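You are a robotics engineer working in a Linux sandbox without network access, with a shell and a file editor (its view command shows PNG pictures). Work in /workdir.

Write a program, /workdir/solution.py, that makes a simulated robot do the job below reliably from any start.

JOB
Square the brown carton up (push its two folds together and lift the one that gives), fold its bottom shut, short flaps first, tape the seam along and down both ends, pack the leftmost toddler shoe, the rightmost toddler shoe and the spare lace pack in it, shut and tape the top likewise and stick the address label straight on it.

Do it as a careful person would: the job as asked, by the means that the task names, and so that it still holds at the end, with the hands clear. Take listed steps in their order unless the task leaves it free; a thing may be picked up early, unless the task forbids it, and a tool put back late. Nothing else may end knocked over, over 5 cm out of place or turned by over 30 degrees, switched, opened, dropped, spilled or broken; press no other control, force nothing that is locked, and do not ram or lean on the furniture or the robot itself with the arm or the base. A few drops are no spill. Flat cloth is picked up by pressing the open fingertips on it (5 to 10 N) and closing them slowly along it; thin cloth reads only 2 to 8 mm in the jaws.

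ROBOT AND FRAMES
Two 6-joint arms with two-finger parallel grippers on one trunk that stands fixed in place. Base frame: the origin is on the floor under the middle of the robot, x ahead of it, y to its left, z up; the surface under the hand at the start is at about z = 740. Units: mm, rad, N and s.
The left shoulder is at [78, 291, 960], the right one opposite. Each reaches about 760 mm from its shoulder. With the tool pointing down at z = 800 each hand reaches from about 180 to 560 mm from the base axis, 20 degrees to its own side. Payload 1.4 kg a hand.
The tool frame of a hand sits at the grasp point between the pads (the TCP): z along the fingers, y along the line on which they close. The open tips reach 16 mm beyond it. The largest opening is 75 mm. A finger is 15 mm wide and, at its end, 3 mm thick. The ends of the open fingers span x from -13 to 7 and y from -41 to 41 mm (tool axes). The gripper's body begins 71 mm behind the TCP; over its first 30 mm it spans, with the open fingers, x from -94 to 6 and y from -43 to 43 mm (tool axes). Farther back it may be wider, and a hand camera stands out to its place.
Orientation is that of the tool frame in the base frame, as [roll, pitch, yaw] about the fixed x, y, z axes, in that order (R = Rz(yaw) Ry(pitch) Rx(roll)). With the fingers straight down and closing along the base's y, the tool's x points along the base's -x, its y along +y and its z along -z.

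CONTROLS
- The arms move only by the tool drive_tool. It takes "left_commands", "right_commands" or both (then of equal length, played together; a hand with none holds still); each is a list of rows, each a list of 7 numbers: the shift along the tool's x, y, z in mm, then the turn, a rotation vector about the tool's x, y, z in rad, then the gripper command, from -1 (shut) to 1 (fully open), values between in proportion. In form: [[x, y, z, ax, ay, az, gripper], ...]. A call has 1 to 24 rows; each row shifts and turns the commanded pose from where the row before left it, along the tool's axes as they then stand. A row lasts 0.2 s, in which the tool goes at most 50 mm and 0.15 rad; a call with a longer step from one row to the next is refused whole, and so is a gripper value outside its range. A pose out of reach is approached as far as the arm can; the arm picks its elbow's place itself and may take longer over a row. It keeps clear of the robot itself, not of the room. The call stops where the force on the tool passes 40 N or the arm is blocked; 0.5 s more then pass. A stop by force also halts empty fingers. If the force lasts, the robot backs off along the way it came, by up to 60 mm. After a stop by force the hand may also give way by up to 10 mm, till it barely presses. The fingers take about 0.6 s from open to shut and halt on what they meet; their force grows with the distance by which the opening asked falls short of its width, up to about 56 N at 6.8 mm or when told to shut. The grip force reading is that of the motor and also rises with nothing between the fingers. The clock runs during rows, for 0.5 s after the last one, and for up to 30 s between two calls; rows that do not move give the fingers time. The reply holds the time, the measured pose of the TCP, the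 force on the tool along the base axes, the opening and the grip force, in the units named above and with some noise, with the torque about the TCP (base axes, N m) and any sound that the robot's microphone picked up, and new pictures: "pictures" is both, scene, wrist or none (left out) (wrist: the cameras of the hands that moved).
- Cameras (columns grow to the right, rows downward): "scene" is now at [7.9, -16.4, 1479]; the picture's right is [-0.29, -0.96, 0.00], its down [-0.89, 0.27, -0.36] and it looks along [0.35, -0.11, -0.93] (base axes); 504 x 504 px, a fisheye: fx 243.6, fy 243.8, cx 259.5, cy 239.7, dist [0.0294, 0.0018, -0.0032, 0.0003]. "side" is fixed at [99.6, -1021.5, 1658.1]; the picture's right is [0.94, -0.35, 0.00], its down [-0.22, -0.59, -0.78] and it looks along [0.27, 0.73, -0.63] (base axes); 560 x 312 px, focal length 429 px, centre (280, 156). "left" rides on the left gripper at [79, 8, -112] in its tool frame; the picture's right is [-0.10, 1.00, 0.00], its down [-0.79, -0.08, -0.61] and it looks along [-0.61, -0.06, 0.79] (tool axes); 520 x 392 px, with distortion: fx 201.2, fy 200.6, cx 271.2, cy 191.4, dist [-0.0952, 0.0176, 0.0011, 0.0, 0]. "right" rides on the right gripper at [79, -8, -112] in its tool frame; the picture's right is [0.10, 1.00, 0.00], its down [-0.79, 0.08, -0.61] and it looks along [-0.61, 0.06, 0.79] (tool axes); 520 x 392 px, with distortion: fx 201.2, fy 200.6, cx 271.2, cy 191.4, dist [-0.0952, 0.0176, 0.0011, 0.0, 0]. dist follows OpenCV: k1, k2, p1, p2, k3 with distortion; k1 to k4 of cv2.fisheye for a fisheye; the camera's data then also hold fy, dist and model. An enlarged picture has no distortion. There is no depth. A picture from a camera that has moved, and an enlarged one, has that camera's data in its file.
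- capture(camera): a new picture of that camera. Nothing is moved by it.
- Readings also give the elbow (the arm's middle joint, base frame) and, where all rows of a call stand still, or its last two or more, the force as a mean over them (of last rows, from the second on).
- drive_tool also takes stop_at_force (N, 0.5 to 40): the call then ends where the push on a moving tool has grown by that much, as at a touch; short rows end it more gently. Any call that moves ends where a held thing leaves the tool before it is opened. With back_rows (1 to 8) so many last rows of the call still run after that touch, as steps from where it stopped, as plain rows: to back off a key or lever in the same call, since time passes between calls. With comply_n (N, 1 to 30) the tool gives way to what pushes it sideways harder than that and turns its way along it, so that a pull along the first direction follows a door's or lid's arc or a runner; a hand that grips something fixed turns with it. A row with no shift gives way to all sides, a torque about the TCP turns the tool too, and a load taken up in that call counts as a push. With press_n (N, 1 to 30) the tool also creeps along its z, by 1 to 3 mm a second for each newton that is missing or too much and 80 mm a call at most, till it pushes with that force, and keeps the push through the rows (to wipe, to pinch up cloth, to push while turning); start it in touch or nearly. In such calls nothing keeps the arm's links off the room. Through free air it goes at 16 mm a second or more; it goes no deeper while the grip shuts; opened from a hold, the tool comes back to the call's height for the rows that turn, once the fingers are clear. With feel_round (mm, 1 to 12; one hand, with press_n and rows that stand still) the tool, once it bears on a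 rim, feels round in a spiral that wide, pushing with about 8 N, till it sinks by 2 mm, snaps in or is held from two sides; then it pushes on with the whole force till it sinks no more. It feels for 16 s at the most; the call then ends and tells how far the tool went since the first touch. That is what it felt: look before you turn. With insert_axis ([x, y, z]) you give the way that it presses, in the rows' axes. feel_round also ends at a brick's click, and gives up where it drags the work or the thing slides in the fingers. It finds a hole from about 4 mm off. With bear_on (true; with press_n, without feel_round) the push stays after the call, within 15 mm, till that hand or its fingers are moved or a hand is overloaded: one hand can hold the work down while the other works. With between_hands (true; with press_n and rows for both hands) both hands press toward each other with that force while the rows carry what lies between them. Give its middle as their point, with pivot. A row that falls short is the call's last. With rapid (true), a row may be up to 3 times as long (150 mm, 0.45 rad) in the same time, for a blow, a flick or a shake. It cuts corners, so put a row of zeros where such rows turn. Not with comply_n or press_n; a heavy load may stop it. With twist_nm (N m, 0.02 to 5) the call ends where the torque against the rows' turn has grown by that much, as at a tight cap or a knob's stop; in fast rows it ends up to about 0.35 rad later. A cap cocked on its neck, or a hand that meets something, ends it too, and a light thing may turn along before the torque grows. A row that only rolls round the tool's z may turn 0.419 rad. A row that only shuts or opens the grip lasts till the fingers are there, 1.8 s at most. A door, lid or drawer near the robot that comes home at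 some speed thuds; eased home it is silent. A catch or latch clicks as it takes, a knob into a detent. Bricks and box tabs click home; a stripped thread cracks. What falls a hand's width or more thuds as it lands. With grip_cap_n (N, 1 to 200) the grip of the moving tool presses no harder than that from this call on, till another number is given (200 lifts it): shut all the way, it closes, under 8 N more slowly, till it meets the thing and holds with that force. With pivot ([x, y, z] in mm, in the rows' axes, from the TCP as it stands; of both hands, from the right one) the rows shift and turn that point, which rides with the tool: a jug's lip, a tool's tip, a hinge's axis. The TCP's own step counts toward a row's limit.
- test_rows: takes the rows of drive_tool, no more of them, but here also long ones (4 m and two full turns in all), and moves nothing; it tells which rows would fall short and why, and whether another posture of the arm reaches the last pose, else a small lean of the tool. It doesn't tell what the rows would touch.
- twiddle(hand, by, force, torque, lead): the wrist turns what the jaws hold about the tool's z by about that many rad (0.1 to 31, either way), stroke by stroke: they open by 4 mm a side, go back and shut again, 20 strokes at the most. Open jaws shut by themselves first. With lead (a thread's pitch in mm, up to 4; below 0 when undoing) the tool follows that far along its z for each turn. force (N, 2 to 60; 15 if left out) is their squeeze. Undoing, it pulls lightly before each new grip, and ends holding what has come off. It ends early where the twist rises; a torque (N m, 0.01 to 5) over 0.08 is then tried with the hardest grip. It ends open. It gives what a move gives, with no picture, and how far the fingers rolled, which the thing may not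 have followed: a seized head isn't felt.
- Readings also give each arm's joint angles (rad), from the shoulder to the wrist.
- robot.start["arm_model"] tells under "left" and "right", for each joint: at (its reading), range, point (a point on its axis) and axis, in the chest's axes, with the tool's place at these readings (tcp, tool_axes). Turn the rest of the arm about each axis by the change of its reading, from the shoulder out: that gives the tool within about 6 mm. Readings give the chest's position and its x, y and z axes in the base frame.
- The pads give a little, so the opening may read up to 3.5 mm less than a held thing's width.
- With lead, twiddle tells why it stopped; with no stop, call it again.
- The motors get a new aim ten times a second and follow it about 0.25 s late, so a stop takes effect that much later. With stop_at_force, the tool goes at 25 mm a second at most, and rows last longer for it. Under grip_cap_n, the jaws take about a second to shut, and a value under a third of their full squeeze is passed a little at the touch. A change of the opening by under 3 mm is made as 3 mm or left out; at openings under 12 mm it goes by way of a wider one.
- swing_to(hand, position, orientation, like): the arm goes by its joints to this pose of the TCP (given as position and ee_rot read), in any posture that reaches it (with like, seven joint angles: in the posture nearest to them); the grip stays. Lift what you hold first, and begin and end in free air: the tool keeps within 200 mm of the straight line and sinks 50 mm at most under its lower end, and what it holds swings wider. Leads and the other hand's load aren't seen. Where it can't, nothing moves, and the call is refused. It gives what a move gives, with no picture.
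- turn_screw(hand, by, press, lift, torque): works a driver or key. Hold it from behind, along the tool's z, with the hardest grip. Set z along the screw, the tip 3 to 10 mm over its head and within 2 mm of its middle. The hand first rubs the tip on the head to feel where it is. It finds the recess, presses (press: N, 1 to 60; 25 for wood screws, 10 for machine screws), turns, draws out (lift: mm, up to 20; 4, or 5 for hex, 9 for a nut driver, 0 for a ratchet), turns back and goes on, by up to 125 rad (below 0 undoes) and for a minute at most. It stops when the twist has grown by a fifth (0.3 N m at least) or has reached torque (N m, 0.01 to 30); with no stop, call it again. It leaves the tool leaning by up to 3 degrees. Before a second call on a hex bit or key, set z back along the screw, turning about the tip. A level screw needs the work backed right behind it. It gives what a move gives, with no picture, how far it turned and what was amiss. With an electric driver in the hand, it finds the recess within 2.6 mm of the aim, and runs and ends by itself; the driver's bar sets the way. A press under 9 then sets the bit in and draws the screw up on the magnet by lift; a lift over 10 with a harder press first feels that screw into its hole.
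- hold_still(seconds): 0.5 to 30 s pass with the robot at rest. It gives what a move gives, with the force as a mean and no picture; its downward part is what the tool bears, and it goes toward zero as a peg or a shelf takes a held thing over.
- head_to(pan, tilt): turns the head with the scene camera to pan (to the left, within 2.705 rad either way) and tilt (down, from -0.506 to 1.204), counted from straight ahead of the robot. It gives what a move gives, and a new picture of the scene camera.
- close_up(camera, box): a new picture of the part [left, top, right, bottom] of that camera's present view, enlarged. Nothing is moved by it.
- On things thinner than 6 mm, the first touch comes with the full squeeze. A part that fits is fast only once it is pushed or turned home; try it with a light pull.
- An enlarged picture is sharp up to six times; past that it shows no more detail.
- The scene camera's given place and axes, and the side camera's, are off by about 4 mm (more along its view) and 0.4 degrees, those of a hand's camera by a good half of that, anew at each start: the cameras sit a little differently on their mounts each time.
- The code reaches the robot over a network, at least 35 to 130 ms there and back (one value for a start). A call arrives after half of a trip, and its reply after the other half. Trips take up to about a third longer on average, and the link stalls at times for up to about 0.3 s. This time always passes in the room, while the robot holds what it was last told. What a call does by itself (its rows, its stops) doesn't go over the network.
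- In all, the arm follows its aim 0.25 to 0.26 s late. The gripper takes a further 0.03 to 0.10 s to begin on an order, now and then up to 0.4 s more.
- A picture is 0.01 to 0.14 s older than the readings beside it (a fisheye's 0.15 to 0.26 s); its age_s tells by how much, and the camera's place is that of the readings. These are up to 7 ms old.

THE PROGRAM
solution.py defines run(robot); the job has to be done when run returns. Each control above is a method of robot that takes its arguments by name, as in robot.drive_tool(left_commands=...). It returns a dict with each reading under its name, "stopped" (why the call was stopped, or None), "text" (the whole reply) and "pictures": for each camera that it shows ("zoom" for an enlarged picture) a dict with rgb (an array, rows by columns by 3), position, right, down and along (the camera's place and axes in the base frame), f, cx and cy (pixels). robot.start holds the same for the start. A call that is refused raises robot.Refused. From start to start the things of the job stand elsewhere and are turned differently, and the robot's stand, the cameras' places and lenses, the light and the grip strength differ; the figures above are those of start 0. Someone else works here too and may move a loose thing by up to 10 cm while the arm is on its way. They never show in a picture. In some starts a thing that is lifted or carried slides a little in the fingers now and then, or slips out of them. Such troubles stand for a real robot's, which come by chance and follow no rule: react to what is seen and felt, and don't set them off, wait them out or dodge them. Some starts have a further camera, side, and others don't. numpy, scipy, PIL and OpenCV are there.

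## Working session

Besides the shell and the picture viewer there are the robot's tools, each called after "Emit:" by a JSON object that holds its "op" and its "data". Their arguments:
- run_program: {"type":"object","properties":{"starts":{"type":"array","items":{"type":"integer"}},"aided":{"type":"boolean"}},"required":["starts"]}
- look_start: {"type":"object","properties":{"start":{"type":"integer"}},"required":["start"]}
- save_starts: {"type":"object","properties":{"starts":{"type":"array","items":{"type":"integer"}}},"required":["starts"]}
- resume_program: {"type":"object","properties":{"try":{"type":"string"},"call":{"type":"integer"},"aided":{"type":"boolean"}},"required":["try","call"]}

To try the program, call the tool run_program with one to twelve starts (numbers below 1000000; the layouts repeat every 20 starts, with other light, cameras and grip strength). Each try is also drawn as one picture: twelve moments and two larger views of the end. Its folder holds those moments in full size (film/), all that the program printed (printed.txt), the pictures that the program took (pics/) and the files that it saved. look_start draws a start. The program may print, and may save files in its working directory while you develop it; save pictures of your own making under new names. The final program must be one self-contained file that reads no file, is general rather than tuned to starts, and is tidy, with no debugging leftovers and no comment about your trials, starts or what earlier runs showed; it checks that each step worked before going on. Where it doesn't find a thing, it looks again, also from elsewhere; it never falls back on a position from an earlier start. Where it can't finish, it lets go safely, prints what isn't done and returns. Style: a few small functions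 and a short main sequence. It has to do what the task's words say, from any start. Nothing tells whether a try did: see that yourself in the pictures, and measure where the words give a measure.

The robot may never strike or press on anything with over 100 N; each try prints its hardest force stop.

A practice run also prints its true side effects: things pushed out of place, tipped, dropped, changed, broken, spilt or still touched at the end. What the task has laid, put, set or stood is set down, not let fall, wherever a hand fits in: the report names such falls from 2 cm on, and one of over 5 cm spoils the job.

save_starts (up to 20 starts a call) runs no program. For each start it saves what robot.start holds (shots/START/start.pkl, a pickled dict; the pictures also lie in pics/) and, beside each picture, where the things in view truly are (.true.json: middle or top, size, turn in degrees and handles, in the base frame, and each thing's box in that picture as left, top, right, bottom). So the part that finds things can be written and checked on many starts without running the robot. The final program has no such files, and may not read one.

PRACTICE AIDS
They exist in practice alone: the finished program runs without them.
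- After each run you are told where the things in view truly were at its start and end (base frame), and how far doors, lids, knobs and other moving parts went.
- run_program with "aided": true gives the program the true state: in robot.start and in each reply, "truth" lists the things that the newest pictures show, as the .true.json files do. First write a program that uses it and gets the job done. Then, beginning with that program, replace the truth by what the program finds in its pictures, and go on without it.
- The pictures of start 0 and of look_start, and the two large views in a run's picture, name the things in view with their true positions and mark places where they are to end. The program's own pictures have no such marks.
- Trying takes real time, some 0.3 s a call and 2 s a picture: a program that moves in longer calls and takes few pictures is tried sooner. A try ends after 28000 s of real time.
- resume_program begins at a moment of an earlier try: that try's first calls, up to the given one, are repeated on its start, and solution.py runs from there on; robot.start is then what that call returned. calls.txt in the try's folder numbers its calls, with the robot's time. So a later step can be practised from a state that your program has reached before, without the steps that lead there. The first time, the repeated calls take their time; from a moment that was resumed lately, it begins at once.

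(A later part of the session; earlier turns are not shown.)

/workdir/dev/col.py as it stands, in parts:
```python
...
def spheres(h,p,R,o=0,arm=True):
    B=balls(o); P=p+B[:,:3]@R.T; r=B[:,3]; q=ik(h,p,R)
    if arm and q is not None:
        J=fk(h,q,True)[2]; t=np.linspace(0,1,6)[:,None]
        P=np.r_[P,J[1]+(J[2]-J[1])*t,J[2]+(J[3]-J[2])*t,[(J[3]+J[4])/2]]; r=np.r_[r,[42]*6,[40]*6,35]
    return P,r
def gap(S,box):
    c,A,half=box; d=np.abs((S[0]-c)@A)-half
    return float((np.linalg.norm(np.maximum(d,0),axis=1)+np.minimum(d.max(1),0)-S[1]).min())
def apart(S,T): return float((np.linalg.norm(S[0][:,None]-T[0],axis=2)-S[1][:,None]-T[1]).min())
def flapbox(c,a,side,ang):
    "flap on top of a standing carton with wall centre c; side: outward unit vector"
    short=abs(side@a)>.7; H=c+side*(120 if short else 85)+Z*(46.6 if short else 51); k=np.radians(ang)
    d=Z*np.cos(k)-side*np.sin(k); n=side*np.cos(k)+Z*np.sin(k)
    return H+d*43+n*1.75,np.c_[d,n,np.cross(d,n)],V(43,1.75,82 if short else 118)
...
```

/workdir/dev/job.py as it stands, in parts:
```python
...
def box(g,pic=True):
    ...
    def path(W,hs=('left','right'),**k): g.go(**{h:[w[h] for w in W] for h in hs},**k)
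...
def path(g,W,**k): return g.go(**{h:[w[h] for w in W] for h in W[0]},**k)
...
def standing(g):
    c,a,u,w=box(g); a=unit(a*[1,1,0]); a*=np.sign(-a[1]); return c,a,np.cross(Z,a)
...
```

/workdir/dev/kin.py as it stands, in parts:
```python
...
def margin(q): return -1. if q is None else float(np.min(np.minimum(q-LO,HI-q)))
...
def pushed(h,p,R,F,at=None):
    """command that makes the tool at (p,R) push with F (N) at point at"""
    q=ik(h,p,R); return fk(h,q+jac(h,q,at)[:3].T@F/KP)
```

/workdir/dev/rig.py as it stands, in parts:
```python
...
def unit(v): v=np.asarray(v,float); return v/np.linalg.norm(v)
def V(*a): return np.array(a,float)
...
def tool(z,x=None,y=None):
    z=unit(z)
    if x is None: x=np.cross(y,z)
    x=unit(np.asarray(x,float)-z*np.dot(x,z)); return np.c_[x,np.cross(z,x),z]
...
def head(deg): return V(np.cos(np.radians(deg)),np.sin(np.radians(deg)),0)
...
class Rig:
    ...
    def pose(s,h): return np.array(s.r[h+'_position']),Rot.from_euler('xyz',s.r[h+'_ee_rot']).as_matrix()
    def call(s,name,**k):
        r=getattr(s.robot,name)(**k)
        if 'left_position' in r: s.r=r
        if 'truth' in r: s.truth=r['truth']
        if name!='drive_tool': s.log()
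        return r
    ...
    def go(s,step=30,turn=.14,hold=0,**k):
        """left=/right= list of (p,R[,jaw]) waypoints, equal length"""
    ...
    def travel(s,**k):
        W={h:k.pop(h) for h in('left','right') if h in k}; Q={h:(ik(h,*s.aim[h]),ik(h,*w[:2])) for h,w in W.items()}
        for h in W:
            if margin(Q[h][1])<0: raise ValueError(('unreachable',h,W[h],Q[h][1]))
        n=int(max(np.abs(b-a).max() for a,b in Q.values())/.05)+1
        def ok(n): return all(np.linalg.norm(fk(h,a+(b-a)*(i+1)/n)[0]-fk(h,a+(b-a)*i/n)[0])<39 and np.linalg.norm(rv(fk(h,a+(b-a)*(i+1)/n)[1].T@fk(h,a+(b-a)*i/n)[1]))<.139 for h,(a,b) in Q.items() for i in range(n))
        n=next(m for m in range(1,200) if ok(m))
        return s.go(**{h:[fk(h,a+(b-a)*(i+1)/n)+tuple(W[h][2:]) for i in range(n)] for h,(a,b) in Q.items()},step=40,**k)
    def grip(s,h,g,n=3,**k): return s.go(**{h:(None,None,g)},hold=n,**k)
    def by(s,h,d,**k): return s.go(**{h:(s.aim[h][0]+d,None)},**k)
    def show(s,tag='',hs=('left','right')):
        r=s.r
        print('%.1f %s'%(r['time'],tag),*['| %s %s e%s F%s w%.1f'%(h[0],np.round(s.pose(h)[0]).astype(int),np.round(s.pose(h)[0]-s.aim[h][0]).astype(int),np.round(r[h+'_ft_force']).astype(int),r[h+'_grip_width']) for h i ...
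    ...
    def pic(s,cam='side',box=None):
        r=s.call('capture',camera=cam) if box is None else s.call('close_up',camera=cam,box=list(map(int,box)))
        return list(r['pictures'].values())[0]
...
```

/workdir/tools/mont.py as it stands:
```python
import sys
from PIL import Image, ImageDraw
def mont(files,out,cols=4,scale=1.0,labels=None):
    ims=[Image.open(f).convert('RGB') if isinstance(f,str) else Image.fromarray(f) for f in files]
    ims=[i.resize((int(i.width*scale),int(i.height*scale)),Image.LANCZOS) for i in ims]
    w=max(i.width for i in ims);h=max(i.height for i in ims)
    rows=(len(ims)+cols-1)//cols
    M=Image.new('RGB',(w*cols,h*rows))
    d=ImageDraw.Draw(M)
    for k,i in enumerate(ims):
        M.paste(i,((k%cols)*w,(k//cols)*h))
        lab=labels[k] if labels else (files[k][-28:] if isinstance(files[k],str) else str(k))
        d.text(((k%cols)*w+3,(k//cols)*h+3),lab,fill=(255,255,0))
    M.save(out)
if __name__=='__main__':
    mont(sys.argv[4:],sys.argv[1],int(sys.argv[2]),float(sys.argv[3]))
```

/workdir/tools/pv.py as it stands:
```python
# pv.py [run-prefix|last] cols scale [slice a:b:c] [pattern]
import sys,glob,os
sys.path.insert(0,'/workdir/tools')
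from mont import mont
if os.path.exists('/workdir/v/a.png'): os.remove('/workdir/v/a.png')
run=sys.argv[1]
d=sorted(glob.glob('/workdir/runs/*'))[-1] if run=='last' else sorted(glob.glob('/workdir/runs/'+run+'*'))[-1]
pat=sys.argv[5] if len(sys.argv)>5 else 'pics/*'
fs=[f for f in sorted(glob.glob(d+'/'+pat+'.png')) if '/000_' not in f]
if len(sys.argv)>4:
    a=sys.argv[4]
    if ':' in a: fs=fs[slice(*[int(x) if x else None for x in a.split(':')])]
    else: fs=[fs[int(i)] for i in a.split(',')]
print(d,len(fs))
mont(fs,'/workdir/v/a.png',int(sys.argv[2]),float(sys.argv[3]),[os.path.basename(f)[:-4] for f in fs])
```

```bash
cd /workdir
cat > dev/plan_flaps.py <<'E'
from col import *
from scipy.optimize import differential_evolution as de
import sys
def frame(a): f=np.cross(Z,a); return dict(left=-a,right=a,front=-f,back=f)
def hinge(c,a,n): s=frame(a)[n]; return c+s*(120 if n in('left','right') else 85)+Z*(46.6 if n in('left','right') else 51),s,np.cross(Z,s)
def orient(s,t,inw,alo,roll):
    "tool z tilted inward by inw, along t by alo; roll 0 = camera outward"
    z=unit(-Z-s*np.tan(np.radians(inw))+t*np.tan(np.radians(alo))); return tool(z,x=s)@Rz(np.radians(roll))
def push_pose(c,a,n,ang,par,r=70,out=0):
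    H,s,t=hinge(c,a,n); k=np.radians(ang); R=orient(s,t,*par[:3])
    T=H+t*par[3]+(Z*np.cos(k)-s*np.sin(k))*r+(s*np.cos(k)+Z*np.sin(k))*(6.5+out)
    return T-R@V(-3,0,13),R
def pinch_pose(c,a,n,par,up=0):
    H,s,t=hinge(c,a,n); k=np.radians(par[0]); z=-Z*np.cos(k)+t*np.sin(k); R=tool(z,y=s*par[2])
    return H+s*1.75+t*par[1]+Z*(86-14)-z*up,R
def score(h,c,a,n,par,ang,other,angs=(-12,15,45,70,100),verbose=False):
    w=[]
    for A in angs:
        p,R=push_pose(c,a,n,A,par); m=margin(ik(h,p,R))
        S=spheres(h,p,R); F=frame(a)
        gs=[gap(S,flapbox(c,a,F[k],ang[k])) for k in F if k!=n and ang[k]<60]
        own=gap(S,flapbox(c,a,F[n],min(A,92)))
        o=apart(S,other) if other else 99
        w.append((m*100,min(gs+[99]),own*4+30,o*.7))
    if verbose: print(np.array(w).T.round(0))
    return np.min(w)
if __name__=='__main__':
  for cz in (876,795):
    c=V(370,-140,cz); a=head(float(sys.argv[1]))
    def bestpinch(h,n,lim):
        b=max(((margin(ik(h,*pinch_pose(c,a,n,(al,of,sg),45))),al,of,sg) for al in(-45,-30,30,45) for of in lim for sg in(1,-1))); print('pinch',h,n,b); return spheres(h,*pinch_pose(c,a,n,b[1:]),o=4)
    ang=dict(left=0,right=0,front=0,back=0)
    for h,n,oth in(('left','left',bestpinch('right','right',(0,))),('right','right',bestpinch('left','back',(40,))),('right','front',bestpinch('left','back',(40,))),('left','back',None)):
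        r=de(lambda x:-min(score(h,c,a,n,x,ang,oth),30)+.01*abs(x[3])+.01*abs(x[0]-30)+.01*abs(x[1]),[(0,55),(-50,50),(-180,180),(-45,45)],maxiter=25,popsize=10,seed=1,polish=False,tol=1e-4)
        print(cz,h,n,r.x.round(0),round(-r.fun,1)); score(h,c,a,n,r.x,ang,oth,verbose=True); ang[n]=85
E
cd dev; time python plan_flaps.py -60
```

```text
pinch right right (0.8648233391929498, 45, 0, -1)
pinch left back (0.8749763305677927, -45, 40, 1)
pinch left back (0.8749763305677927, -45, 40, 1)
876 left left [54. -0. -0.  3.] 20.2
[[ 87.  99. 106. 107. 101.]
 [ 78.  71.  54.  41.  39.]
 [ 20.  30.  30.  30.  20.]
 [158. 135. 114. 104. 105.]]
876 right right [  1.   9.  72. -25.] 14.4
[[20. 21. 29. 39. 53.]
 [48. 46. 43. 38. 15.]
 [16. 15. 24. 27. 15.]
 [78. 57. 38. 31. 31.]]
876 right front [54.  1.  1. -4.] 20.1
[[ 56.  60.  60.  55.  45.]
 [ 99.  99.  99.  99.  97.]
 [ 20.  30.  30.  30.  20.]
 [114.  91.  72.  63.  66.]]
876 left back [ 17. -44. -63.   3.] 15.5
[[ 75.  80.  92. 103. 117.]
 [ 99.  99.  99.  99.  99.]
 [ 16.  19.  24.  26.  17.]
 [ 69.  69.  69.  69.  69.]]
pinch right right (0.8405721501966019, 30, 0, -1)
pinch left back (1.1907986545455704, -45, 40, 1)
pinch left back (1.1907986545455704, -45, 40, 1)
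795 left left [54. -1. -1.  4.] 20.1
[[ 63.  76.  86.  90.  88.]
 [ 76.  70.  52.  39.  37.]
 [ 20.  30.  30.  30.  20.]
 [157. 134. 113. 103. 106.]]
795 right right [  26.    9. -178.    3.] 14.2
[[ 16.  24.  37.  50.  63.]
 [ 79.  69.  50.  35.  32.]
 [ 14.  29.  29.  29.  15.]
 [104.  84.  63.  53.  56.]]
795 right front [54. -1. -0. -2.] 20.2
[[ 23.  29.  32.  31.  25.]
 [ 99.  99.  99.  99.  97.]
 [ 20.  30.  30.  30.  20.]
 [114.  92.  73.  64.  67.]]
795 left back [ 37. -46. -88.   2.] 18.6
[[75. 78. 81. 83. 84.]
 [99. 99. 99. 99. 99.]
 [19. 23. 26. 30. 19.]
 [69. 69. 69. 69. 69.]]
real	0m16.635s
user	0m16.686s
sys	0m0.076s
```

```bash
cd /workdir; cat >> dev/job.py <<'E'
from plan_flaps import frame,hinge,push_pose,pinch_pose
PUSH=dict(left=('left',(35,0,0,0)),right=('right',(5,9,72,-20)),front=('right',(40,0,0,0)),back=('left',(25,-44,-75,0)))
PINCH=dict(right=('right',(35,0,-1)),back=('left',(-45,40,1)))
def pinch(g,c,a,n):
    h,par=PINCH[n]
    g.travel(**{h:pinch_pose(c,a,n,par,70)+(.4,)}); g.go(**{h:pinch_pose(c,a,n,par,-6)},step=12,hold=1); g.grip(h,-1)
def unpinch(g,c,a,n):
    h,par=PINCH[n]; g.go(**{h:pinch_pose(c,a,n,par,-6)+(.4,)},hold=2); g.go(**{h:pinch_pose(c,a,n,par,70)},step=15)
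def fold(g,c,a,n,top=98,F=4.,hold=None,stay=False):
    h,par=PUSH[n]; H,s,t=hinge(c,a,n)
    p,R=push_pose(c,a,n,-20,par); g.travel(**{h:(p+Z*70,R,-1)}); g.go(**{h:(p,R)},step=15)
    def at(A,F):
        k=np.radians(A); N=-(s*np.cos(k)+Z*np.sin(k))*F; o={h:pushed(h,*push_pose(c,a,n,A,par),N)}
        if hold: hh,pp=PINCH[hold]; o[hh]=pushed(hh,*pinch_pose(c,a,hold,pp,-6),-N*[1,1,0])
        return o
    for seg in ([(0,0),(12,F),(25,F),(40,F)],[(55,F),(70,F)],[(85,F),(top,F)]):
        path(g,[at(*x) for x in seg],step=8,hold=1); g.show('%s %d'%(n,seg[-1][0])); box(g)
    if not stay: g.go(**{h:(g.aim[h][0]+Z*130,None)},step=15); box(g)
E
cat > solution.py <<'E'
import sys; sys.path.insert(0,'/workdir/dev')
from job import *
def run(robot):
    g=Rig(robot)
    c,a,f=standing(g); k=np.radians(77); w=a*np.cos(k)+f*np.sin(k); n=np.cross(w,Z)
    g.go(left=(g.aim['left'][0]+Z*50-a*30,None),right=(g.aim['right'][0]+Z*70,None))
    pinch(g,c+a*121.75-n*121.75,n,'right'); box(g)
    c=V(370,-140,876); a=head(-60)
    g.go(right=pinch_pose(c,a,'right',PINCH['right'][1],-6),step=8,turn=.05,hold=2); box(g)
    fold(g,c,a,'left',hold='right')
    pinch(g,c,a,'back'); unpinch(g,c,a,'right'); box(g)
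    fold(g,c,a,'right',hold='back')
    fold(g,c,a,'front',92,5.5,hold='back')
E
python tools/dry.py 25 68.5 | grep -v box
```

```text
68.2 left 40 | l [329 -70 986] e[0 0 0] F[ 3 -1  1] w0.0 | r [ 424 -231  987] e[0 0 0] F[-2  4 -4] w0.0
68.2 left 70 | l [334 -79 947] e[0 0 0] F[ 3 -1  1] w0.0 | r [ 429 -238  988] e[0 0 0] F[-2  4 -4] w0.0
68.2 left 98 | l [330 -73 907] e[0 0 0] F[ 3 -1  1] w0.0 | r [ 436 -246  990] e[0 0 0] F[-2  4 -4] w0.0Traceback (most recent call last):
  File "/workdir/tools/dry.py", line 28, in <module>
    os.chdir(tempfile.mkdtemp()); runpy.run_path('/workdir/solution.py')['run'](M())
                                  ~~~~~~~~~~~~~~~~~~~~~~~~~~~~~~~~~~~~~~~~~~~~~^^^^^
  File "/workdir/solution.py", line 12, in run
    fold(g,c,a,'right',hold='back')
    ~~~~^^^^^^^^^^^^^^^^^^^^^^^^^^^
  File "/workdir/dev/job.py", line 97, in fold
    p,R=push_pose(c,a,n,-20,par); g.travel(**{h:(p+Z*70,R,-1)}); g.go(**{h:(p,R)},step=15)
                                  ~~~~~~~~^^^^^^^^^^^^^^^^^^^^^
  File "/workdir/dev/rig.py", line 87, in travel
    if margin(Q[h][1])<0: raise ValueError(('unreachable',h,W[h],Q[h][1]))
                          ^^^^^^^^^^^^^^^^^^^^^^^^^^^^^^^^^^^^^^^^^^^^^^^^
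ValueError: ('unreachable', 'right', (array([ 424.54, -284.13, 1068.42]), array([[-0.66, -0.75,  0.09],
       [-0.73,  0.66,  0.15],
       [-0.18,  0.03, -0.98]]), -1), array([ 0.06,  0.52,  0.77,  1.75,  1.42, -0.78]))
```

Emit:
{"op": "resume_program", "data": {"try": "025_start3", "call": 45, "aided": true}}

```text
start 3: the program crashed; ended at 104 s after 32 calls; force stops 0; side effects: none; picture: runs/027_start3/film.png
truly, at the start (base frame, mm): brown carton middle [405.0, -44.0, 742.0], turned -102.0 degrees; toddler shoe middle [570.0, 231.0, 771.0], turned -128.0 degrees; brown carton inside top [362.0, -34.0, 828.0], turned -102.0 degrees; toddler shoe middle [501.0, 129.0, 771.0], turned -113.0 degrees; spare lace pack middle [434.0, 261.0, 754.0], turned -31.0 degrees; address label middle [673.0, 30.0, 815.0], turned -102.0 degrees; brown carton front bottom flap middle [313.0, -24.0, 742.0], turned to 0.0 degrees (shut 90.0, open 0.0); brown carton left bottom flap middle [325.0, 10.0, 749.0], turned to 0.0 degrees (shut 90.0, open 0.0); brown carton back bottom flap middle [278.0, -190.0, 752.0], turned to 0.0 degrees (shut 90.0, open 0.0); brown carton right bottom flap middle [274.0, -225.0, 745.0], turned to -0.0 degrees (shut 90.0, open 0.0); brown carton left wall middle [413.0, -9.0, 749.0], turned to 2.0 degrees (shut 90.0, open 0.0); brown carton back wall middle [370.0, -210.0, 752.0], turned to 178.0 degrees (shut 90.0, open 0.0); brown carton right wall middle [362.0, -244.0, 745.0], turned to 2.0 degrees (shut 90.0, open 0.0); brown carton left top flap middle [500.0, -28.0, 749.0], turned to 0.0 degrees (shut 90.0, open 0.0); brown carton front top flap middle [497.0, -63.0, 742.0], turned to 0.0 degrees (shut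 90.0, open 0.0); brown carton back top flap middle [461.0, -229.0, 752.0], turned to 0.0 degrees (shut 90.0, open 0.0)
truly, at the end (base frame, mm): brown carton middle [269.0, -226.0, 876.0], turned -36.0 degrees; toddler shoe middle [570.0, 231.0, 771.0], turned -128.0 degrees; brown carton inside top [320.0, -156.0, 921.0], turned -36.0 degrees; toddler shoe middle [502.0, 130.0, 771.0], turned -114.0 degrees; spare lace pack middle [434.0, 261.0, 754.0], turned -31.0 degrees; address label middle [673.0, 30.0, 815.0], turned -102.0 degrees; brown carton back bottom flap middle [426.0, -151.0, 970.0], turned to -1.5 degrees (shut 90.0, open 0.0); brown carton right bottom flap middle [444.0, -261.0, 966.0], turned to 1.3 degrees (shut 90.0, open 0.0); brown carton back wall middle [425.0, -152.0, 876.0], turned to 119.1 degrees (shut 90.0, open 0.0); brown carton front bottom flap middle [268.0, -227.0, 970.0], turned to -1.5 degrees (shut 90.0, open 0.0); brown carton right wall middle [445.0, -262.0, 876.0], turned to 60.9 degrees (shut 90.0, open 0.0); brown carton left bottom flap middle [250.0, -117.0, 966.0], turned to 1.2 degrees (shut 90.0, open 0.0); brown carton left wall middle [250.0, -116.0, 876.0], turned to 60.9 degrees (shut 90.0, open 0.0); brown carton back top flap middle [426.0, -152.0, 783.0], turned to -0.3 degrees (shut 90.0, open 0.0); brown carton right top flap middle [445.0, -262.0, 787.0], turned to -0.0 degrees (shut 90.0, open 0.0); brown carton left top flap middle [250.0, -117.0, 787.0], turned to 1.2 degrees (shut 90.0, open 0.0)
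truly, parts that move: brown carton front bottom flap turns from 90 (shut) to 0 (open) degrees: 0 at the start, -3.9 to 0.2 on the way, -1.5 at the end; brown carton left bottom flap turns from 90 (shut) to 0 (open) degrees: 0 at the start, 0 to 11.2 on the way, 1.2 at the end; brown carton back bottom flap turns from 90 (shut) to 0 (open) degrees: 0 at the start, -7.9 to 0 on the way, -1.5 at the end; brown carton right bottom flap turns from 90 (shut) to 0 (open) degrees: -0 at the start, -1.4 to 4.6 on the way, 1.3 at the end; brown carton left wall turns from 90 (shut) to 0 (open) degrees: 2 at the start, 2 to 89.4 on the way, 60.9 at the end; brown carton back wall turns from 90 (shut) to 0 (open) degrees: 178 at the start, 90.6 to 178 on the way, 119.1 at the end; brown carton right wall turns from 90 (shut) to 0 (open) degrees: 2 at the start, 2 to 89.4 on the way, 60.9 at the end; brown carton left top flap turns from 90 (shut) to 0 (open) degrees: 0 at the start, 0 to 1.2 on the way, 1.2 at the end
    box [ 373.  -115.5  876. ] a [-0.08 -1.    0.  ] w [ 1.   -0.08  0.  ] bbf=-0 bw=103 fbf=0 ftf=-0 lbf=-0 ltf=1 lw=77 rbf=0 rtf=-0 rw=77
    box [ 376. -112.  877.] a [-0.1 -1.   0. ] w [ 1.   -0.1  -0.01] bbf=-0 btf=2 bw=105 fbf=0 lbf=-0 ltf=1 lw=75 rbf=-1 rtf=-0 rw=75
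    box [ 379.5 -135.5  877. ] a [ 0.45 -0.9   0.  ] w [ 0.9   0.45 -0.01] bbf=-0 btf=1 bw=91 fbf=0 ftf=-0 lbf=-0 lw=89 rbf=0 rtf=-0 rw=89
88.2 left 40 | l [ 318  -61 1000] e[-11   9  14] F[-7  9  3] w0.0 | r [ 444 -250  992] e[ 20 -19   5] F[ 0 -3 -1] w2.7
    box [ 344. -183.  877.] a [ 0.8 -0.6  0. ] w [ 0.6   0.8  -0.01] bbf=-0 btf=-0 bw=119 fbf=-0 lbf=4 ltf=1 lw=61 rbf=2 rtf=-0 rw=61
90.4 left 70 | l [327 -80 977] e[-7 -2 30] F[-3  3  8] w0.0 | r [ 450 -259  992] e[ 20 -21   4] F[ 2 -3  1] w2.7
    box [ 349.5 -195.   877. ] a [ 0.8 -0.6  0. ] w [ 0.6   0.8  -0.01] bbf=-5 btf=-1 bw=121 fbf=-4 lbf=10 ltf=1 lw=59 rbf=4 rtf=-0 rw=59
92.7 left 98 | l [326 -79 954] e[-4 -6 47] F[-6  6 15] w0.0 | r [ 450 -262  992] e[ 15 -16   2] F[-1 -2  0] w2.7
    box [ 350.5 -197.   877. ] a [ 0.8 -0.6  0. ] w [ 0.6   0.8  -0.01] bbf=-8 btf=-2 bw=121 fbf=-4 lbf=11 ltf=1 lw=59 rbf=5 rtf=-0 rw=59
    box [ 348. -190.  876.] a [ 0.8 -0.6  0. ] w [0.6 0.8 0. ] bbf=-2 btf=-0 bw=119 fbf=-2 lbf=1 ltf=1 lw=61 rbf=3 rtf=-0 rw=61
    box [ 347.5 -189.   876. ] a [ 0.8 -0.6  0. ] w [0.6 0.8 0. ] bbf=-2 btf=-0 bw=119 fbf=-2 lbf=1 ltf=1 lw=61 rbf=1 rtf=-0 rw=61
Traceback (most recent call last):
  File "solution.py", line 12, in run
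    fold(g,c,a,'right',hold='back')
    ~~~~^^^^^^^^^^^^^^^^^^^^^^^^^^^
  File "/workdir/dev/job.py", line 97, in fold
    p,R=push_pose(c,a,n,-20,par); g.travel(**{h:(p+Z*70,R,-1)}); g.go(**{h:(p,R)},step=15)
                                  ~~~~~~~~^^^^^^^^^^^^^^^^^^^^^
  File "/workdir/dev/rig.py", line 87, in travel
    if margin(Q[h][1])<0: raise ValueError(('unreachable',h,W[h],Q[h][1]))
                          ^^^^^^^^^^^^^^^^^^^^^^^^^^^^^^^^^^^^^^^^^^^^^^^^
ValueError: ('unreachable', 'right', (array([ 424.54, -284.13, 1068.42]), array([[-0.66, -0.75,  0.09],
       [-0.73,  0.66,  0.15],
       [-0.18,  0.03, -0.98]]), -1), array([ 0.06,  0.52,  0.77,  1.75,  1.42, -0.78]))
```

```bash
cd /workdir; ls runs/027_start3/film; python tools/pv.py last 2 0.9 2:6 'pics/*side'
```

```text
00_68s.png
01_69s.png
02_74s.png
03_76s.png
04_81s.png
05_88s.png
06_91s.png
07_93s.png
08_96s.png
09_101s.png
10_104s.png
11_104s.png
/workdir/runs/027_start3 4
```

View /workdir/v/a.png

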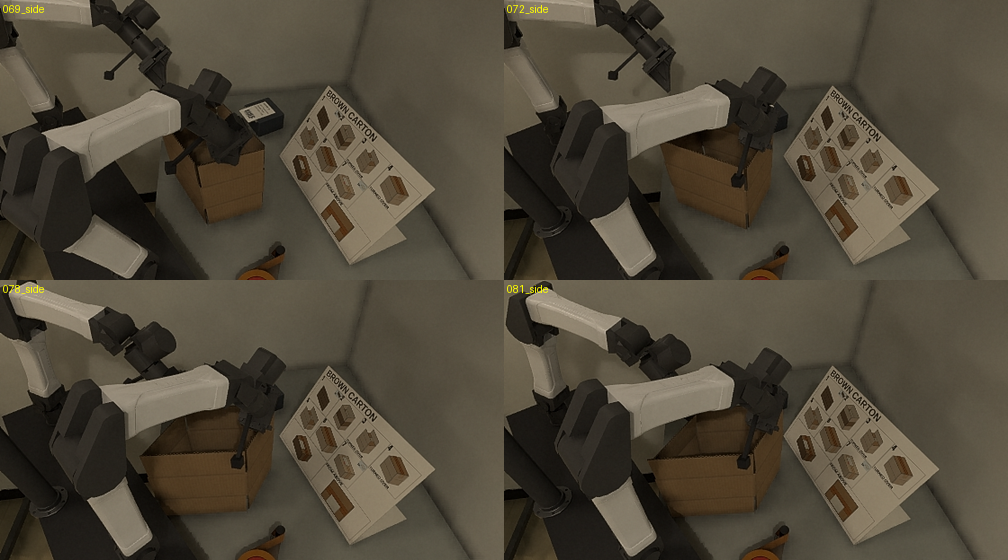

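```bash
cd /workdir; cut -c1-110 runs/027_start3/calls.txt | sed -n 46,66p | tr '\n' ';'
cat > solution.py <<'E'
import sys; sys.path.insert(0,'/workdir/dev')
from job import *
def run(robot):
    g=Rig(robot)
    c=V(370,-140,876); a=head(-60); f=np.cross(Z,a)
    n='left'; h,par=PUSH[n]; H,s,t=hinge(c,a,n)
    p,R=push_pose(c,a,n,-20,par); g.travel(**{h:(p+Z*70,R,-1)}); g.go(**{h:(p,R)},step=15,hold=2); box(g)
    p,R=push_pose(c,a,n,0,par)
    for d in range(0,90,10):
        g.go(left=(p+a*d,R),step=4,hold=3); g.pic('side')
        T={t['name']:t for t in g.truth}; B=np.c_[a,f,Z]; pp,RR=g.pose('left')
        print(d,'tip',((pp+RR@V(-3,0,13)-c)@B).round(0),'F',(g.r['left_ft_force']@B).round(1),'Fr',(g.r['right_ft_force']@B).round(1),*[(k[13:],((V(*T[k]['centre'])-c)@B).round(0),T[k]['now']) for k in ('brown carton left wall','brown carton right wall','brown carton left bottom flap') if k in T])
        if d in(0,20,40): g.pic('left')
E
python tools/dry.py 27 81 | tail -1
```

```text
46 68.7 s capture;47 68.8 s capture;48 70.0 s drive_tool;49 72.1 s drive_tool;50 74.3 s drive_tool;51 76.1 s drive_tool;52 76.2 s capture;53 76.4 s capture;54 80.8 s drive_tool;55 80.9 s capture;56 81.1 s capture;57 82.9 s drive_tool;58 84.5 s drive_tool;59 88.2 s drive_tool;60 88.3 s capture;61 88.4 s capture;62 90.4 s drive_tool;63 90.6 s capture;64 90.7 s capture;65 92.7 s drive_tool;66 92.8 s capture;80 tip [-46.   0. 117.] F [ 0.7 -0.8 -3.2] Fr [-3.2 -2.9  0.2] ('left wall', array([-121.,   18.,    1.]), 89.4) ('right wall', array([123.,   3.,   1.]), 89.4) ('left bottom flap', array([-121.,   19.,   91.]), -0.0)
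```

Emit:
{"op": "resume_program", "data": {"try": "027_start3", "call": 56, "aided": true}}

```text
start 3: the program ran to its end; ended at 104 s after 25 calls; force stops 0; side effects: shoe carton right bottom is still touched; shoe carton left bottom is still touched; shoe carton back bottom is still touched; picture: runs/028_start3/film.png
truly, at the start (base frame, mm): brown carton middle [405.0, -44.0, 742.0], turned -102.0 degrees; toddler shoe middle [570.0, 231.0, 771.0], turned -128.0 degrees; brown carton inside top [362.0, -34.0, 828.0], turned -102.0 degrees; toddler shoe middle [501.0, 129.0, 771.0], turned -113.0 degrees; spare lace pack middle [434.0, 261.0, 754.0], turned -31.0 degrees; address label middle [673.0, 30.0, 815.0], turned -102.0 degrees; brown carton front bottom flap middle [313.0, -24.0, 742.0], turned to 0.0 degrees (shut 90.0, open 0.0); brown carton left bottom flap middle [325.0, 10.0, 749.0], turned to 0.0 degrees (shut 90.0, open 0.0); brown carton back bottom flap middle [278.0, -190.0, 752.0], turned to 0.0 degrees (shut 90.0, open 0.0); brown carton right bottom flap middle [274.0, -225.0, 745.0], turned to -0.0 degrees (shut 90.0, open 0.0); brown carton left wall middle [413.0, -9.0, 749.0], turned to 2.0 degrees (shut 90.0, open 0.0); brown carton back wall middle [370.0, -210.0, 752.0], turned to 178.0 degrees (shut 90.0, open 0.0); brown carton right wall middle [362.0, -244.0, 745.0], turned to 2.0 degrees (shut 90.0, open 0.0); brown carton left top flap middle [500.0, -28.0, 749.0], turned to 0.0 degrees (shut 90.0, open 0.0); brown carton front top flap middle [497.0, -63.0, 742.0], turned to 0.0 degrees (shut 90.0, open 0.0); brown carton back top flap middle [461.0, -229.0, 752.0], turned to 0.0 degrees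 (shut 90.0, open 0.0)
truly, at the end (base frame, mm): brown carton middle [268.0, -225.0, 878.0], turned -38.0 degrees; brown carton inside top [322.0, -157.0, 922.0], turned -38.0 degrees; toddler shoe middle [502.0, 130.0, 771.0], turned -114.0 degrees; spare lace pack middle [434.0, 261.0, 754.0], turned -31.0 degrees; address label middle [673.0, 30.0, 815.0], turned -102.0 degrees; brown carton right bottom flap middle [442.0, -263.0, 967.0], turned to 3.6 degrees (shut 90.0, open 0.0); brown carton left bottom flap middle [256.0, -120.0, 966.0], turned to 10.9 degrees (shut 90.0, open 0.0); brown carton back bottom flap middle [428.0, -153.0, 970.0], turned to -1.2 degrees (shut 90.0, open 0.0); brown carton right wall middle [442.0, -266.0, 877.0], turned to 61.8 degrees (shut 90.0, open 0.0); brown carton left wall middle [253.0, -113.0, 877.0], turned to 61.8 degrees (shut 90.0, open 0.0); brown carton back wall middle [427.0, -154.0, 876.0], turned to 118.2 degrees (shut 90.0, open 0.0); brown carton front bottom flap middle [267.0, -226.0, 972.0], turned to -3.2 degrees (shut 90.0, open 0.0); brown carton right top flap middle [442.0, -266.0, 787.0], turned to -0.0 degrees (shut 90.0, open 0.0); brown carton left top flap middle [253.0, -115.0, 787.0], turned to 1.2 degrees (shut 90.0, open 0.0); brown carton back top flap middle [426.0, -155.0, 783.0], turned to 0.2 degrees (shut 90.0, open 0.0); brown carton front top flap middle [268.0, -226.0, 784.0], turned to -0.2 degrees (shut 90.0, open 0.0)
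truly, parts that move: brown carton front bottom flap turns from 90 (shut) to 0 (open) degrees: 0 at the start, -3.2 to 0.2 on the way, -3.2 at the end; brown carton left bottom flap turns from 90 (shut) to 0 (open) degrees: 0 at the start, 0 to 10.9 on the way, 10.9 at the end; brown carton back bottom flap turns from 90 (shut) to 0 (open) degrees: 0 at the start, -1.2 to 0 on the way, -1.2 at the end; brown carton right bottom flap turns from 90 (shut) to 0 (open) degrees: -0 at the start, -1.4 to 3.6 on the way, 3.6 at the end; brown carton left wall turns from 90 (shut) to 0 (open) degrees: 2 at the start, 2 to 89.5 on the way, 61.8 at the end; brown carton back wall turns from 90 (shut) to 0 (open) degrees: 178 at the start, 90.5 to 178 on the way, 118.2 at the end; brown carton right wall turns from 90 (shut) to 0 (open) degrees: 2 at the start, 2 to 89.5 on the way, 61.8 at the end; brown carton left top flap turns from 90 (shut) to 0 (open) degrees: 0 at the start, 0 to 1.2 on the way, 1.2 at the end
    box [ 379.5 -135.5  877. ] a [ 0.45 -0.9   0.  ] w [ 0.9   0.45 -0.01] bbf=-0 btf=1 bw=91 fbf=0 lbf=-0 ltf=1 lw=89 rbf=0 rtf=-0 rw=89
0 tip [-131.   -2.  116.] F [-4.5 -1.9 -3.5] Fr [-3.3 -4.2 -0.6] ('left wall', array([-121.,   18.,    1.]), 89.5) ('right wall', array([123.,   3.,   1.]), 89.5) ('left bottom flap', array([-120.,   18.,   91.]), 1.6)
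10 tip [-124.   -1.  114.] F [-5.8 -1.  -3. ] Fr [-2.8 -3.5 -0.8] ('left wall', array([-120.,    8.,    1.]), 87.8) ('right wall', array([124.,   3.,   1.]), 87.8) ('left bottom flap', array([-116.,    8.,   91.]), 4.7)
20 tip [-117.    1.  113.] F [-5.4  0.2 -2.4] Fr [-1.5 -3.3 -0.4] ('left wall', array([-116.,  -37.,    1.]), 77.2) ('right wall', array([125.,   3.,   1.]), 77.2) ('left bottom flap', array([-111.,  -36.,   91.]), 5.6)
30 tip [-106.    1.  114.] F [-5.5  0.7 -3.2] Fr [-2.5 -2.7 -1.1] ('left wall', array([-106.,  -75.,    1.]), 67.8) ('right wall', array([125.,   3.,   1.]), 67.8) ('left bottom flap', array([-102.,  -75.,   91.]), 5.0)
40 tip [-99.  -1. 113.] F [-7.2  0.3 -2.5] Fr [-2.  -4.1 -1.4] ('left wall', array([-100.,  -84.,    1.]), 65.3) ('right wall', array([128.,   1.,   1.]), 65.3) ('left bottom flap', array([-96., -83.,  91.]), 5.5)
50 tip [-92.  -1. 112.] F [-7.6 -0.6 -1.3] Fr [-0.7 -3.3 -1. ] ('left wall', array([-95., -85.,   1.]), 64.6) ('right wall', array([133.,   1.,   1.]), 64.6) ('left bottom flap', array([-91., -84.,  91.]), 6.4)
60 tip [-84.  -2. 112.] F [-8.6 -1.6 -1.7] Fr [-0.9 -4.1  0. ] ('left wall', array([-90., -86.,   1.]), 63.5) ('right wall', array([137.,  -1.,   1.]), 63.5) ('left bottom flap', array([-84., -86.,  91.]), 7.9)
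70 tip [-77.  -3. 112.] F [-9.9 -1.2 -1.9] Fr [-1.  -3.9 -2. ] ('left wall', array([-86., -88.,   1.]), 62.8) ('right wall', array([141.,  -0.,   1.]), 62.8) ('left bottom flap', array([-79., -87.,  91.]), 10.0)
80 tip [-70.  -4. 112.] F [-9.5 -0.9 -2.3] Fr [-0.3 -2.7 -0.8] ('left wall', array([-82., -88.,   1.]), 61.8) ('right wall', array([145.,  -1.,   1.]), 61.8) ('left bottom flap', array([-74., -89.,  90.]), 10.9)
```

```bash
cd /workdir; cat > solution.py <<'E'
import sys; sys.path.insert(0,'/workdir/dev')
from job import *
def run(robot):
    g=Rig(robot)
    c=V(370,-140,876); a=head(-60); f=np.cross(Z,a); B=np.c_[a,f,Z]
    def say(d):
        g.pic('side'); T={t['name']:t for t in g.truth}; pp,RR=g.pose('left')
        print(d,'tip',((pp+RR@V(-3,0,13)-c)@B).round(0),'F',(g.r['left_ft_force']@B).round(1),*[(((V(*T[k]['centre'])-c)@B).round(0).tolist(),T[k]['now']) for k in ('brown carton left wall','brown carton left bottom flap') if k in T])
    n='left'; h='left'
    for par,r,ds,st in(((60,0,0,12),60,(0,10,20,25),4),((35,0,0,12),70,(25,),25)):
        print(par)
        p,R=push_pose(c,a,n,-20,par,r); g.travel(**{h:(p,R,-1)}); say('before')
        p,R=push_pose(c,a,n,0,par,r)
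        for d in ds:
            g.go(left=(p+a*d,R),step=st); say(d)
        for i in range(2): g.call('hold_still',seconds=1); say('wait')
        g.go(left=(p-a*20,R),step=8); say('back')
E
python tools/dry.py 27 81 | grep -v tip
```

```text
(60, 0, 0, 12)
(35, 0, 0, 12)
```

Emit:
{"op": "resume_program", "data": {"try": "027_start3", "call": 56, "aided": true}}

```text
start 3: the program ran to its end; ended at 103 s after 26 calls; force stops 0; side effects: shoe carton right bottom is still touched; picture: runs/029_start3/film.png
truly, at the start (base frame, mm): brown carton middle [405.0, -44.0, 742.0], turned -102.0 degrees; toddler shoe middle [570.0, 231.0, 771.0], turned -128.0 degrees; brown carton inside top [362.0, -34.0, 828.0], turned -102.0 degrees; toddler shoe middle [501.0, 129.0, 771.0], turned -113.0 degrees; spare lace pack middle [434.0, 261.0, 754.0], turned -31.0 degrees; address label middle [673.0, 30.0, 815.0], turned -102.0 degrees; brown carton front bottom flap middle [313.0, -24.0, 742.0], turned to 0.0 degrees (shut 90.0, open 0.0); brown carton left bottom flap middle [325.0, 10.0, 749.0], turned to 0.0 degrees (shut 90.0, open 0.0); brown carton back bottom flap middle [278.0, -190.0, 752.0], turned to 0.0 degrees (shut 90.0, open 0.0); brown carton right bottom flap middle [274.0, -225.0, 745.0], turned to -0.0 degrees (shut 90.0, open 0.0); brown carton left wall middle [413.0, -9.0, 749.0], turned to 2.0 degrees (shut 90.0, open 0.0); brown carton back wall middle [370.0, -210.0, 752.0], turned to 178.0 degrees (shut 90.0, open 0.0); brown carton right wall middle [362.0, -244.0, 745.0], turned to 2.0 degrees (shut 90.0, open 0.0); brown carton left top flap middle [500.0, -28.0, 749.0], turned to 0.0 degrees (shut 90.0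, open 0.0); brown carton front top flap middle [497.0, -63.0, 742.0], turned to 0.0 degrees (shut 90.0, open 0.0); brown carton back top flap middle [461.0, -229.0, 752.0], turned to 0.0 degrees (shut 90.0, open 0.0)
truly, at the end (base frame, mm): brown carton middle [267.0, -207.0, 878.0], turned -41.0 degrees; toddler shoe middle [570.0, 231.0, 771.0], turned -128.0 degrees; brown carton inside top [324.0, -142.0, 922.0], turned -41.0 degrees; toddler shoe middle [502.0, 130.0, 771.0], turned -114.0 degrees; spare lace pack middle [434.0, 261.0, 754.0], turned -31.0 degrees; address label middle [673.0, 30.0, 815.0], turned -102.0 degrees; brown carton right bottom flap middle [435.0, -247.0, 967.0], turned to 0.9 degrees (shut 90.0, open 0.0); brown carton left bottom flap middle [254.0, -87.0, 967.0], turned to 1.4 degrees (shut 90.0, open 0.0); brown carton right wall middle [435.0, -248.0, 877.0], turned to 68.0 degrees (shut 90.0, open 0.0); brown carton back bottom flap middle [422.0, -127.0, 970.0], turned to -0.0 degrees (shut 90.0, open 0.0); brown carton left wall middle [253.0, -86.0, 877.0], turned to 68.0 degrees (shut 90.0, open 0.0); brown carton back wall middle [421.0, -128.0, 876.0], turned to 112.0 degrees (shut 90.0, open 0.0); brown carton front bottom flap middle [268.0, -206.0, 972.0], turned to 0.2 degrees (shut 90.0, open 0.0); brown carton right top flap middle [435.0, -249.0, 787.0], turned to -0.0 degrees (shut 90.0, open 0.0); brown carton left top flap middle [253.0, -88.0, 787.0], turned to 1.2 degrees (shut 90.0, open 0.0); brown carton back top flap middle [421.0, -128.0, 783.0], turned to 0.3 degrees (shut 90.0, open 0.0)
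truly, parts that move: brown carton front bottom flap turns from 90 (shut) to 0 (open) degrees: 0 at the start, 0 to 0.2 on the way, 0.2 at the end; brown carton left bottom flap turns from 90 (shut) to 0 (open) degrees: 0 at the start, 0 to 4.4 on the way, 1.4 at the end; brown carton back bottom flap turns from 90 (shut) to 0 (open) degrees: 0 at the start, 0 to 0 on the way, -0 at the end; brown carton right bottom flap turns from 90 (shut) to 0 (open) degrees: -0 at the start, -0 to 1 on the way, 0.9 at the end; brown carton left wall turns from 90 (shut) to 0 (open) degrees: 2 at the start, 2 to 89.4 on the way, 68 at the end; brown carton back wall turns from 90 (shut) to 0 (open) degrees: 178 at the start, 90.6 to 178 on the way, 112 at the end; brown carton right wall turns from 90 (shut) to 0 (open) degrees: 2 at the start, 2 to 89.4 on the way, 68 at the end; brown carton left top flap turns from 90 (shut) to 0 (open) degrees: 0 at the start, 0 to 1.2 on the way, 1.2 at the end
(60, 0, 0, 12)
before tip [-148.  -14.   99.] F [5.5 2.5 0.9] ([-121.0, 18.0, 1.0], 89.4) ([-121.0, 19.0, 91.0], -0.0)
0 tip [-130.  -12.  105.] F [-3.5  1.1 -1.3] ([-121.0, 18.0, 1.0], 89.4) ([-120.0, 18.0, 91.0], 0.5)
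10 tip [-122.  -11.  101.] F [-6.  -0.2 -1.8] ([-118.0, -0.0, 1.0], 85.9) ([-115.0, -1.0, 91.0], 3.9)
20 tip [-113.  -11.  100.] F [-7.1 -0.2 -1.9] ([-111.0, -50.0, 1.0], 73.9) ([-108.0, -50.0, 91.0], 4.4)
25 tip [-108.  -11.  102.] F [-5.1  0.8 -1.9] ([-107.0, -67.0, 1.0], 69.7) ([-103.0, -67.0, 91.0], 4.3)
wait tip [-108.  -11.  102.] F [-5.2  1.2 -0.6] ([-107.0, -67.0, 1.0], 69.7) ([-103.0, -67.0, 91.0], 4.3)
wait tip [-108.  -11.  102.] F [-4.5 -0.  -2.8] ([-107.0, -67.0, 1.0], 69.7) ([-103.0, -67.0, 91.0], 4.3)
back tip [-142.  -11.  109.] F [ 6.  -1.2  1.3] ([-107.0, -67.0, 1.0], 69.7) ([-106.0, -67.0, 91.0], 1.3)
(35, 0, 0, 12)
before tip [-152.  -12.  109.] F [-5.2 -0.2 -4. ] ([-107.0, -67.0, 1.0], 69.7) ([-106.0, -67.0, 91.0], 1.3)
25 tip [-107.  -11.  114.] F [-7.5 -0.5 -4.4] ([-105.0, -74.0, 1.0], 68.0) ([-103.0, -74.0, 91.0], 3.5)
wait tip [-107.  -11.  114.] F [-4.4  1.5 -1.4] ([-105.0, -74.0, 1.0], 68.0) ([-103.0, -74.0, 91.0], 3.5)
wait tip [-107.  -11.  114.] F [-5.  -0.2 -1.8] ([-105.0, -74.0, 1.0], 68.0) ([-103.0, -74.0, 91.0], 3.5)
back tip [-145.  -12.  114.] F [ 4.4 -0.8  2.6] ([-105.0, -74.0, 1.0], 68.0) ([-104.0, -74.0, 91.0], 1.4)
```

```bash
cd /workdir
cat > /tmp/t.py <<E
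import sys; sys.path.insert(0,'/workdir/dev')
from plan_flaps import *
c=V(370,-140,876); a=head(-60); ang=dict(left=0,right=0,front=0,back=0)
for h,n in(('left','front'),('right','front')):
  for al in(-45,-30,30,45):
    for of in(-60,0,60):
      for sg in(1,-1):
        m=[round(margin(ik(h,*pinch_pose(c,a,n,(al,of,sg),u))),2) for u in(0,45)]
        if min(m)>.15: print(h,n,al,of,sg,m)
oth=spheres('left',*pinch_pose(c,a,'front',(45,-60,-1)),o=4)
r=de(lambda x:-min(score('right',c,a,'right',list(x)+[-58],ang,oth,(-12,15,45)),30),[(0,55),(-50,50),(-180,180)],maxiter=25,popsize=10,seed=1,polish=False,tol=1e-4); print(r.x,r.fun); score('right',c,a,'right',list(r.x)+[-58],ang,oth,verbose=True)
for par in((25,0,0,-55),(25,5,20,-55),(20,5,45,-55),(20,5,45,-20),(25,5,20,-20)): print(par); score('right',c,a,'right',par,ang,oth,verbose=True)
E
python /tmp/t.py
```

```text
left front 30 -60 -1 [0.58, 0.45]
left front 45 -60 -1 [1.05, 0.95]
left front 45 0 -1 [0.95, 0.88]
left front 45 60 -1 [0.71, 0.73]
[ 1.54  4.68 74.64] -13.780144025436392
[[14. 15. 22. 33. 47.]
 [23. 15. 14. 11.  3.]
 [14. 16. 24. 27. 16.]
 [89. 75. 52. 41. 38.]]
(25, 0, 0, -55)
[[-20. -15.  -3.   9.  11.]
 [ 24.  20.  15.   8. -13.]
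 [ 16.  19.  30.  30.   8.]
 [ 91.  78.  54.  40.  36.]]
(25, 5, 20, -55)
[[-13.  -7.   5.  17.  32.]
 [ 28.  17.  12.   5. -16.]
 [ 10.  18.  29.  30.   7.]
 [ 92.  76.  51.  37.  33.]]
(20, 5, 45, -55)
[[-7. -2.  9. 21. 36.]
 [32. 17. 13.  8. -8.]
 [12. 17. 27. 29.  8.]
 [89. 77. 54. 42. 40.]]
(20, 5, 45, -20)
[[-12.  -6.   6.  19.  34.]
 [ 59.  51.  48.  28.   8.]
 [ 12.  17.  27.  29.   8.]
 [ 77.  77.  65.  57.  57.]]
(25, 5, 20, -20)
[[-16. -10.   3.  16.  31.]
 [ 61.  50.  46.  32.  17.]
 [ 10.  18.  29.  30.   7.]
 [ 82.  80.  57.  44.  42.]]
```

```bash
cd /workdir; cat > solution.py <<'E'
import sys; sys.path.insert(0,'/workdir/dev')
from job import *
def run(robot):
    g=Rig(robot)
    c=V(370,-140,876); a=head(-60); f=np.cross(Z,a); B=np.c_[a,f,Z]
    def say(d):
        g.pic('side'); T={t['name']:t for t in g.truth}; pp,RR=g.pose('left')
        print(d,'tcp',((pp-c)@B).round(0),'F',(g.r['left_ft_force']@B).round(1),*[(((V(*T[k]['centre'])-c)@B).round(0).tolist(),T[k]['now']) for k in ('brown carton left wall','brown carton left bottom flap','brown carton front bottom flap') if k in T])
    n='left'; h='left'; H,s,t=hinge(c,a,n)
    R=tool(-Z+a*.36,x=f); k=np.sign(R[:,1]@a)
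    def at(A,F,r=72):
        A=np.radians(A); N=s*np.cos(A)+Z*np.sin(A); T=H+f*10+(Z*np.cos(A)-s*np.sin(A))*r+N*3.5
        return pushed(h,T-R@V(-3,-k*25,16),R,-N*F)+(50/37.5-1,)
    p=at(-20,0); g.travel(left=(p[0]+Z*50,R,p[2])); g.go(left=p,step=10); say('before')
    for A,F in((0,0),(5,2),(12,4),(20,4),(30,4),(45,4),(60,4),(75,4),(90,4)):
        g.go(left=at(A,F),step=6); say(A)
        if A==20: g.pic('left')
    g.by('left',Z*100); say('back')
E
python tools/dry.py 27 81 | grep -v tcp
```

```text
   TIGHT left 3 of 4 [ 1.01  0.77  0.57  1.52  1.54 -1.6 ]
```

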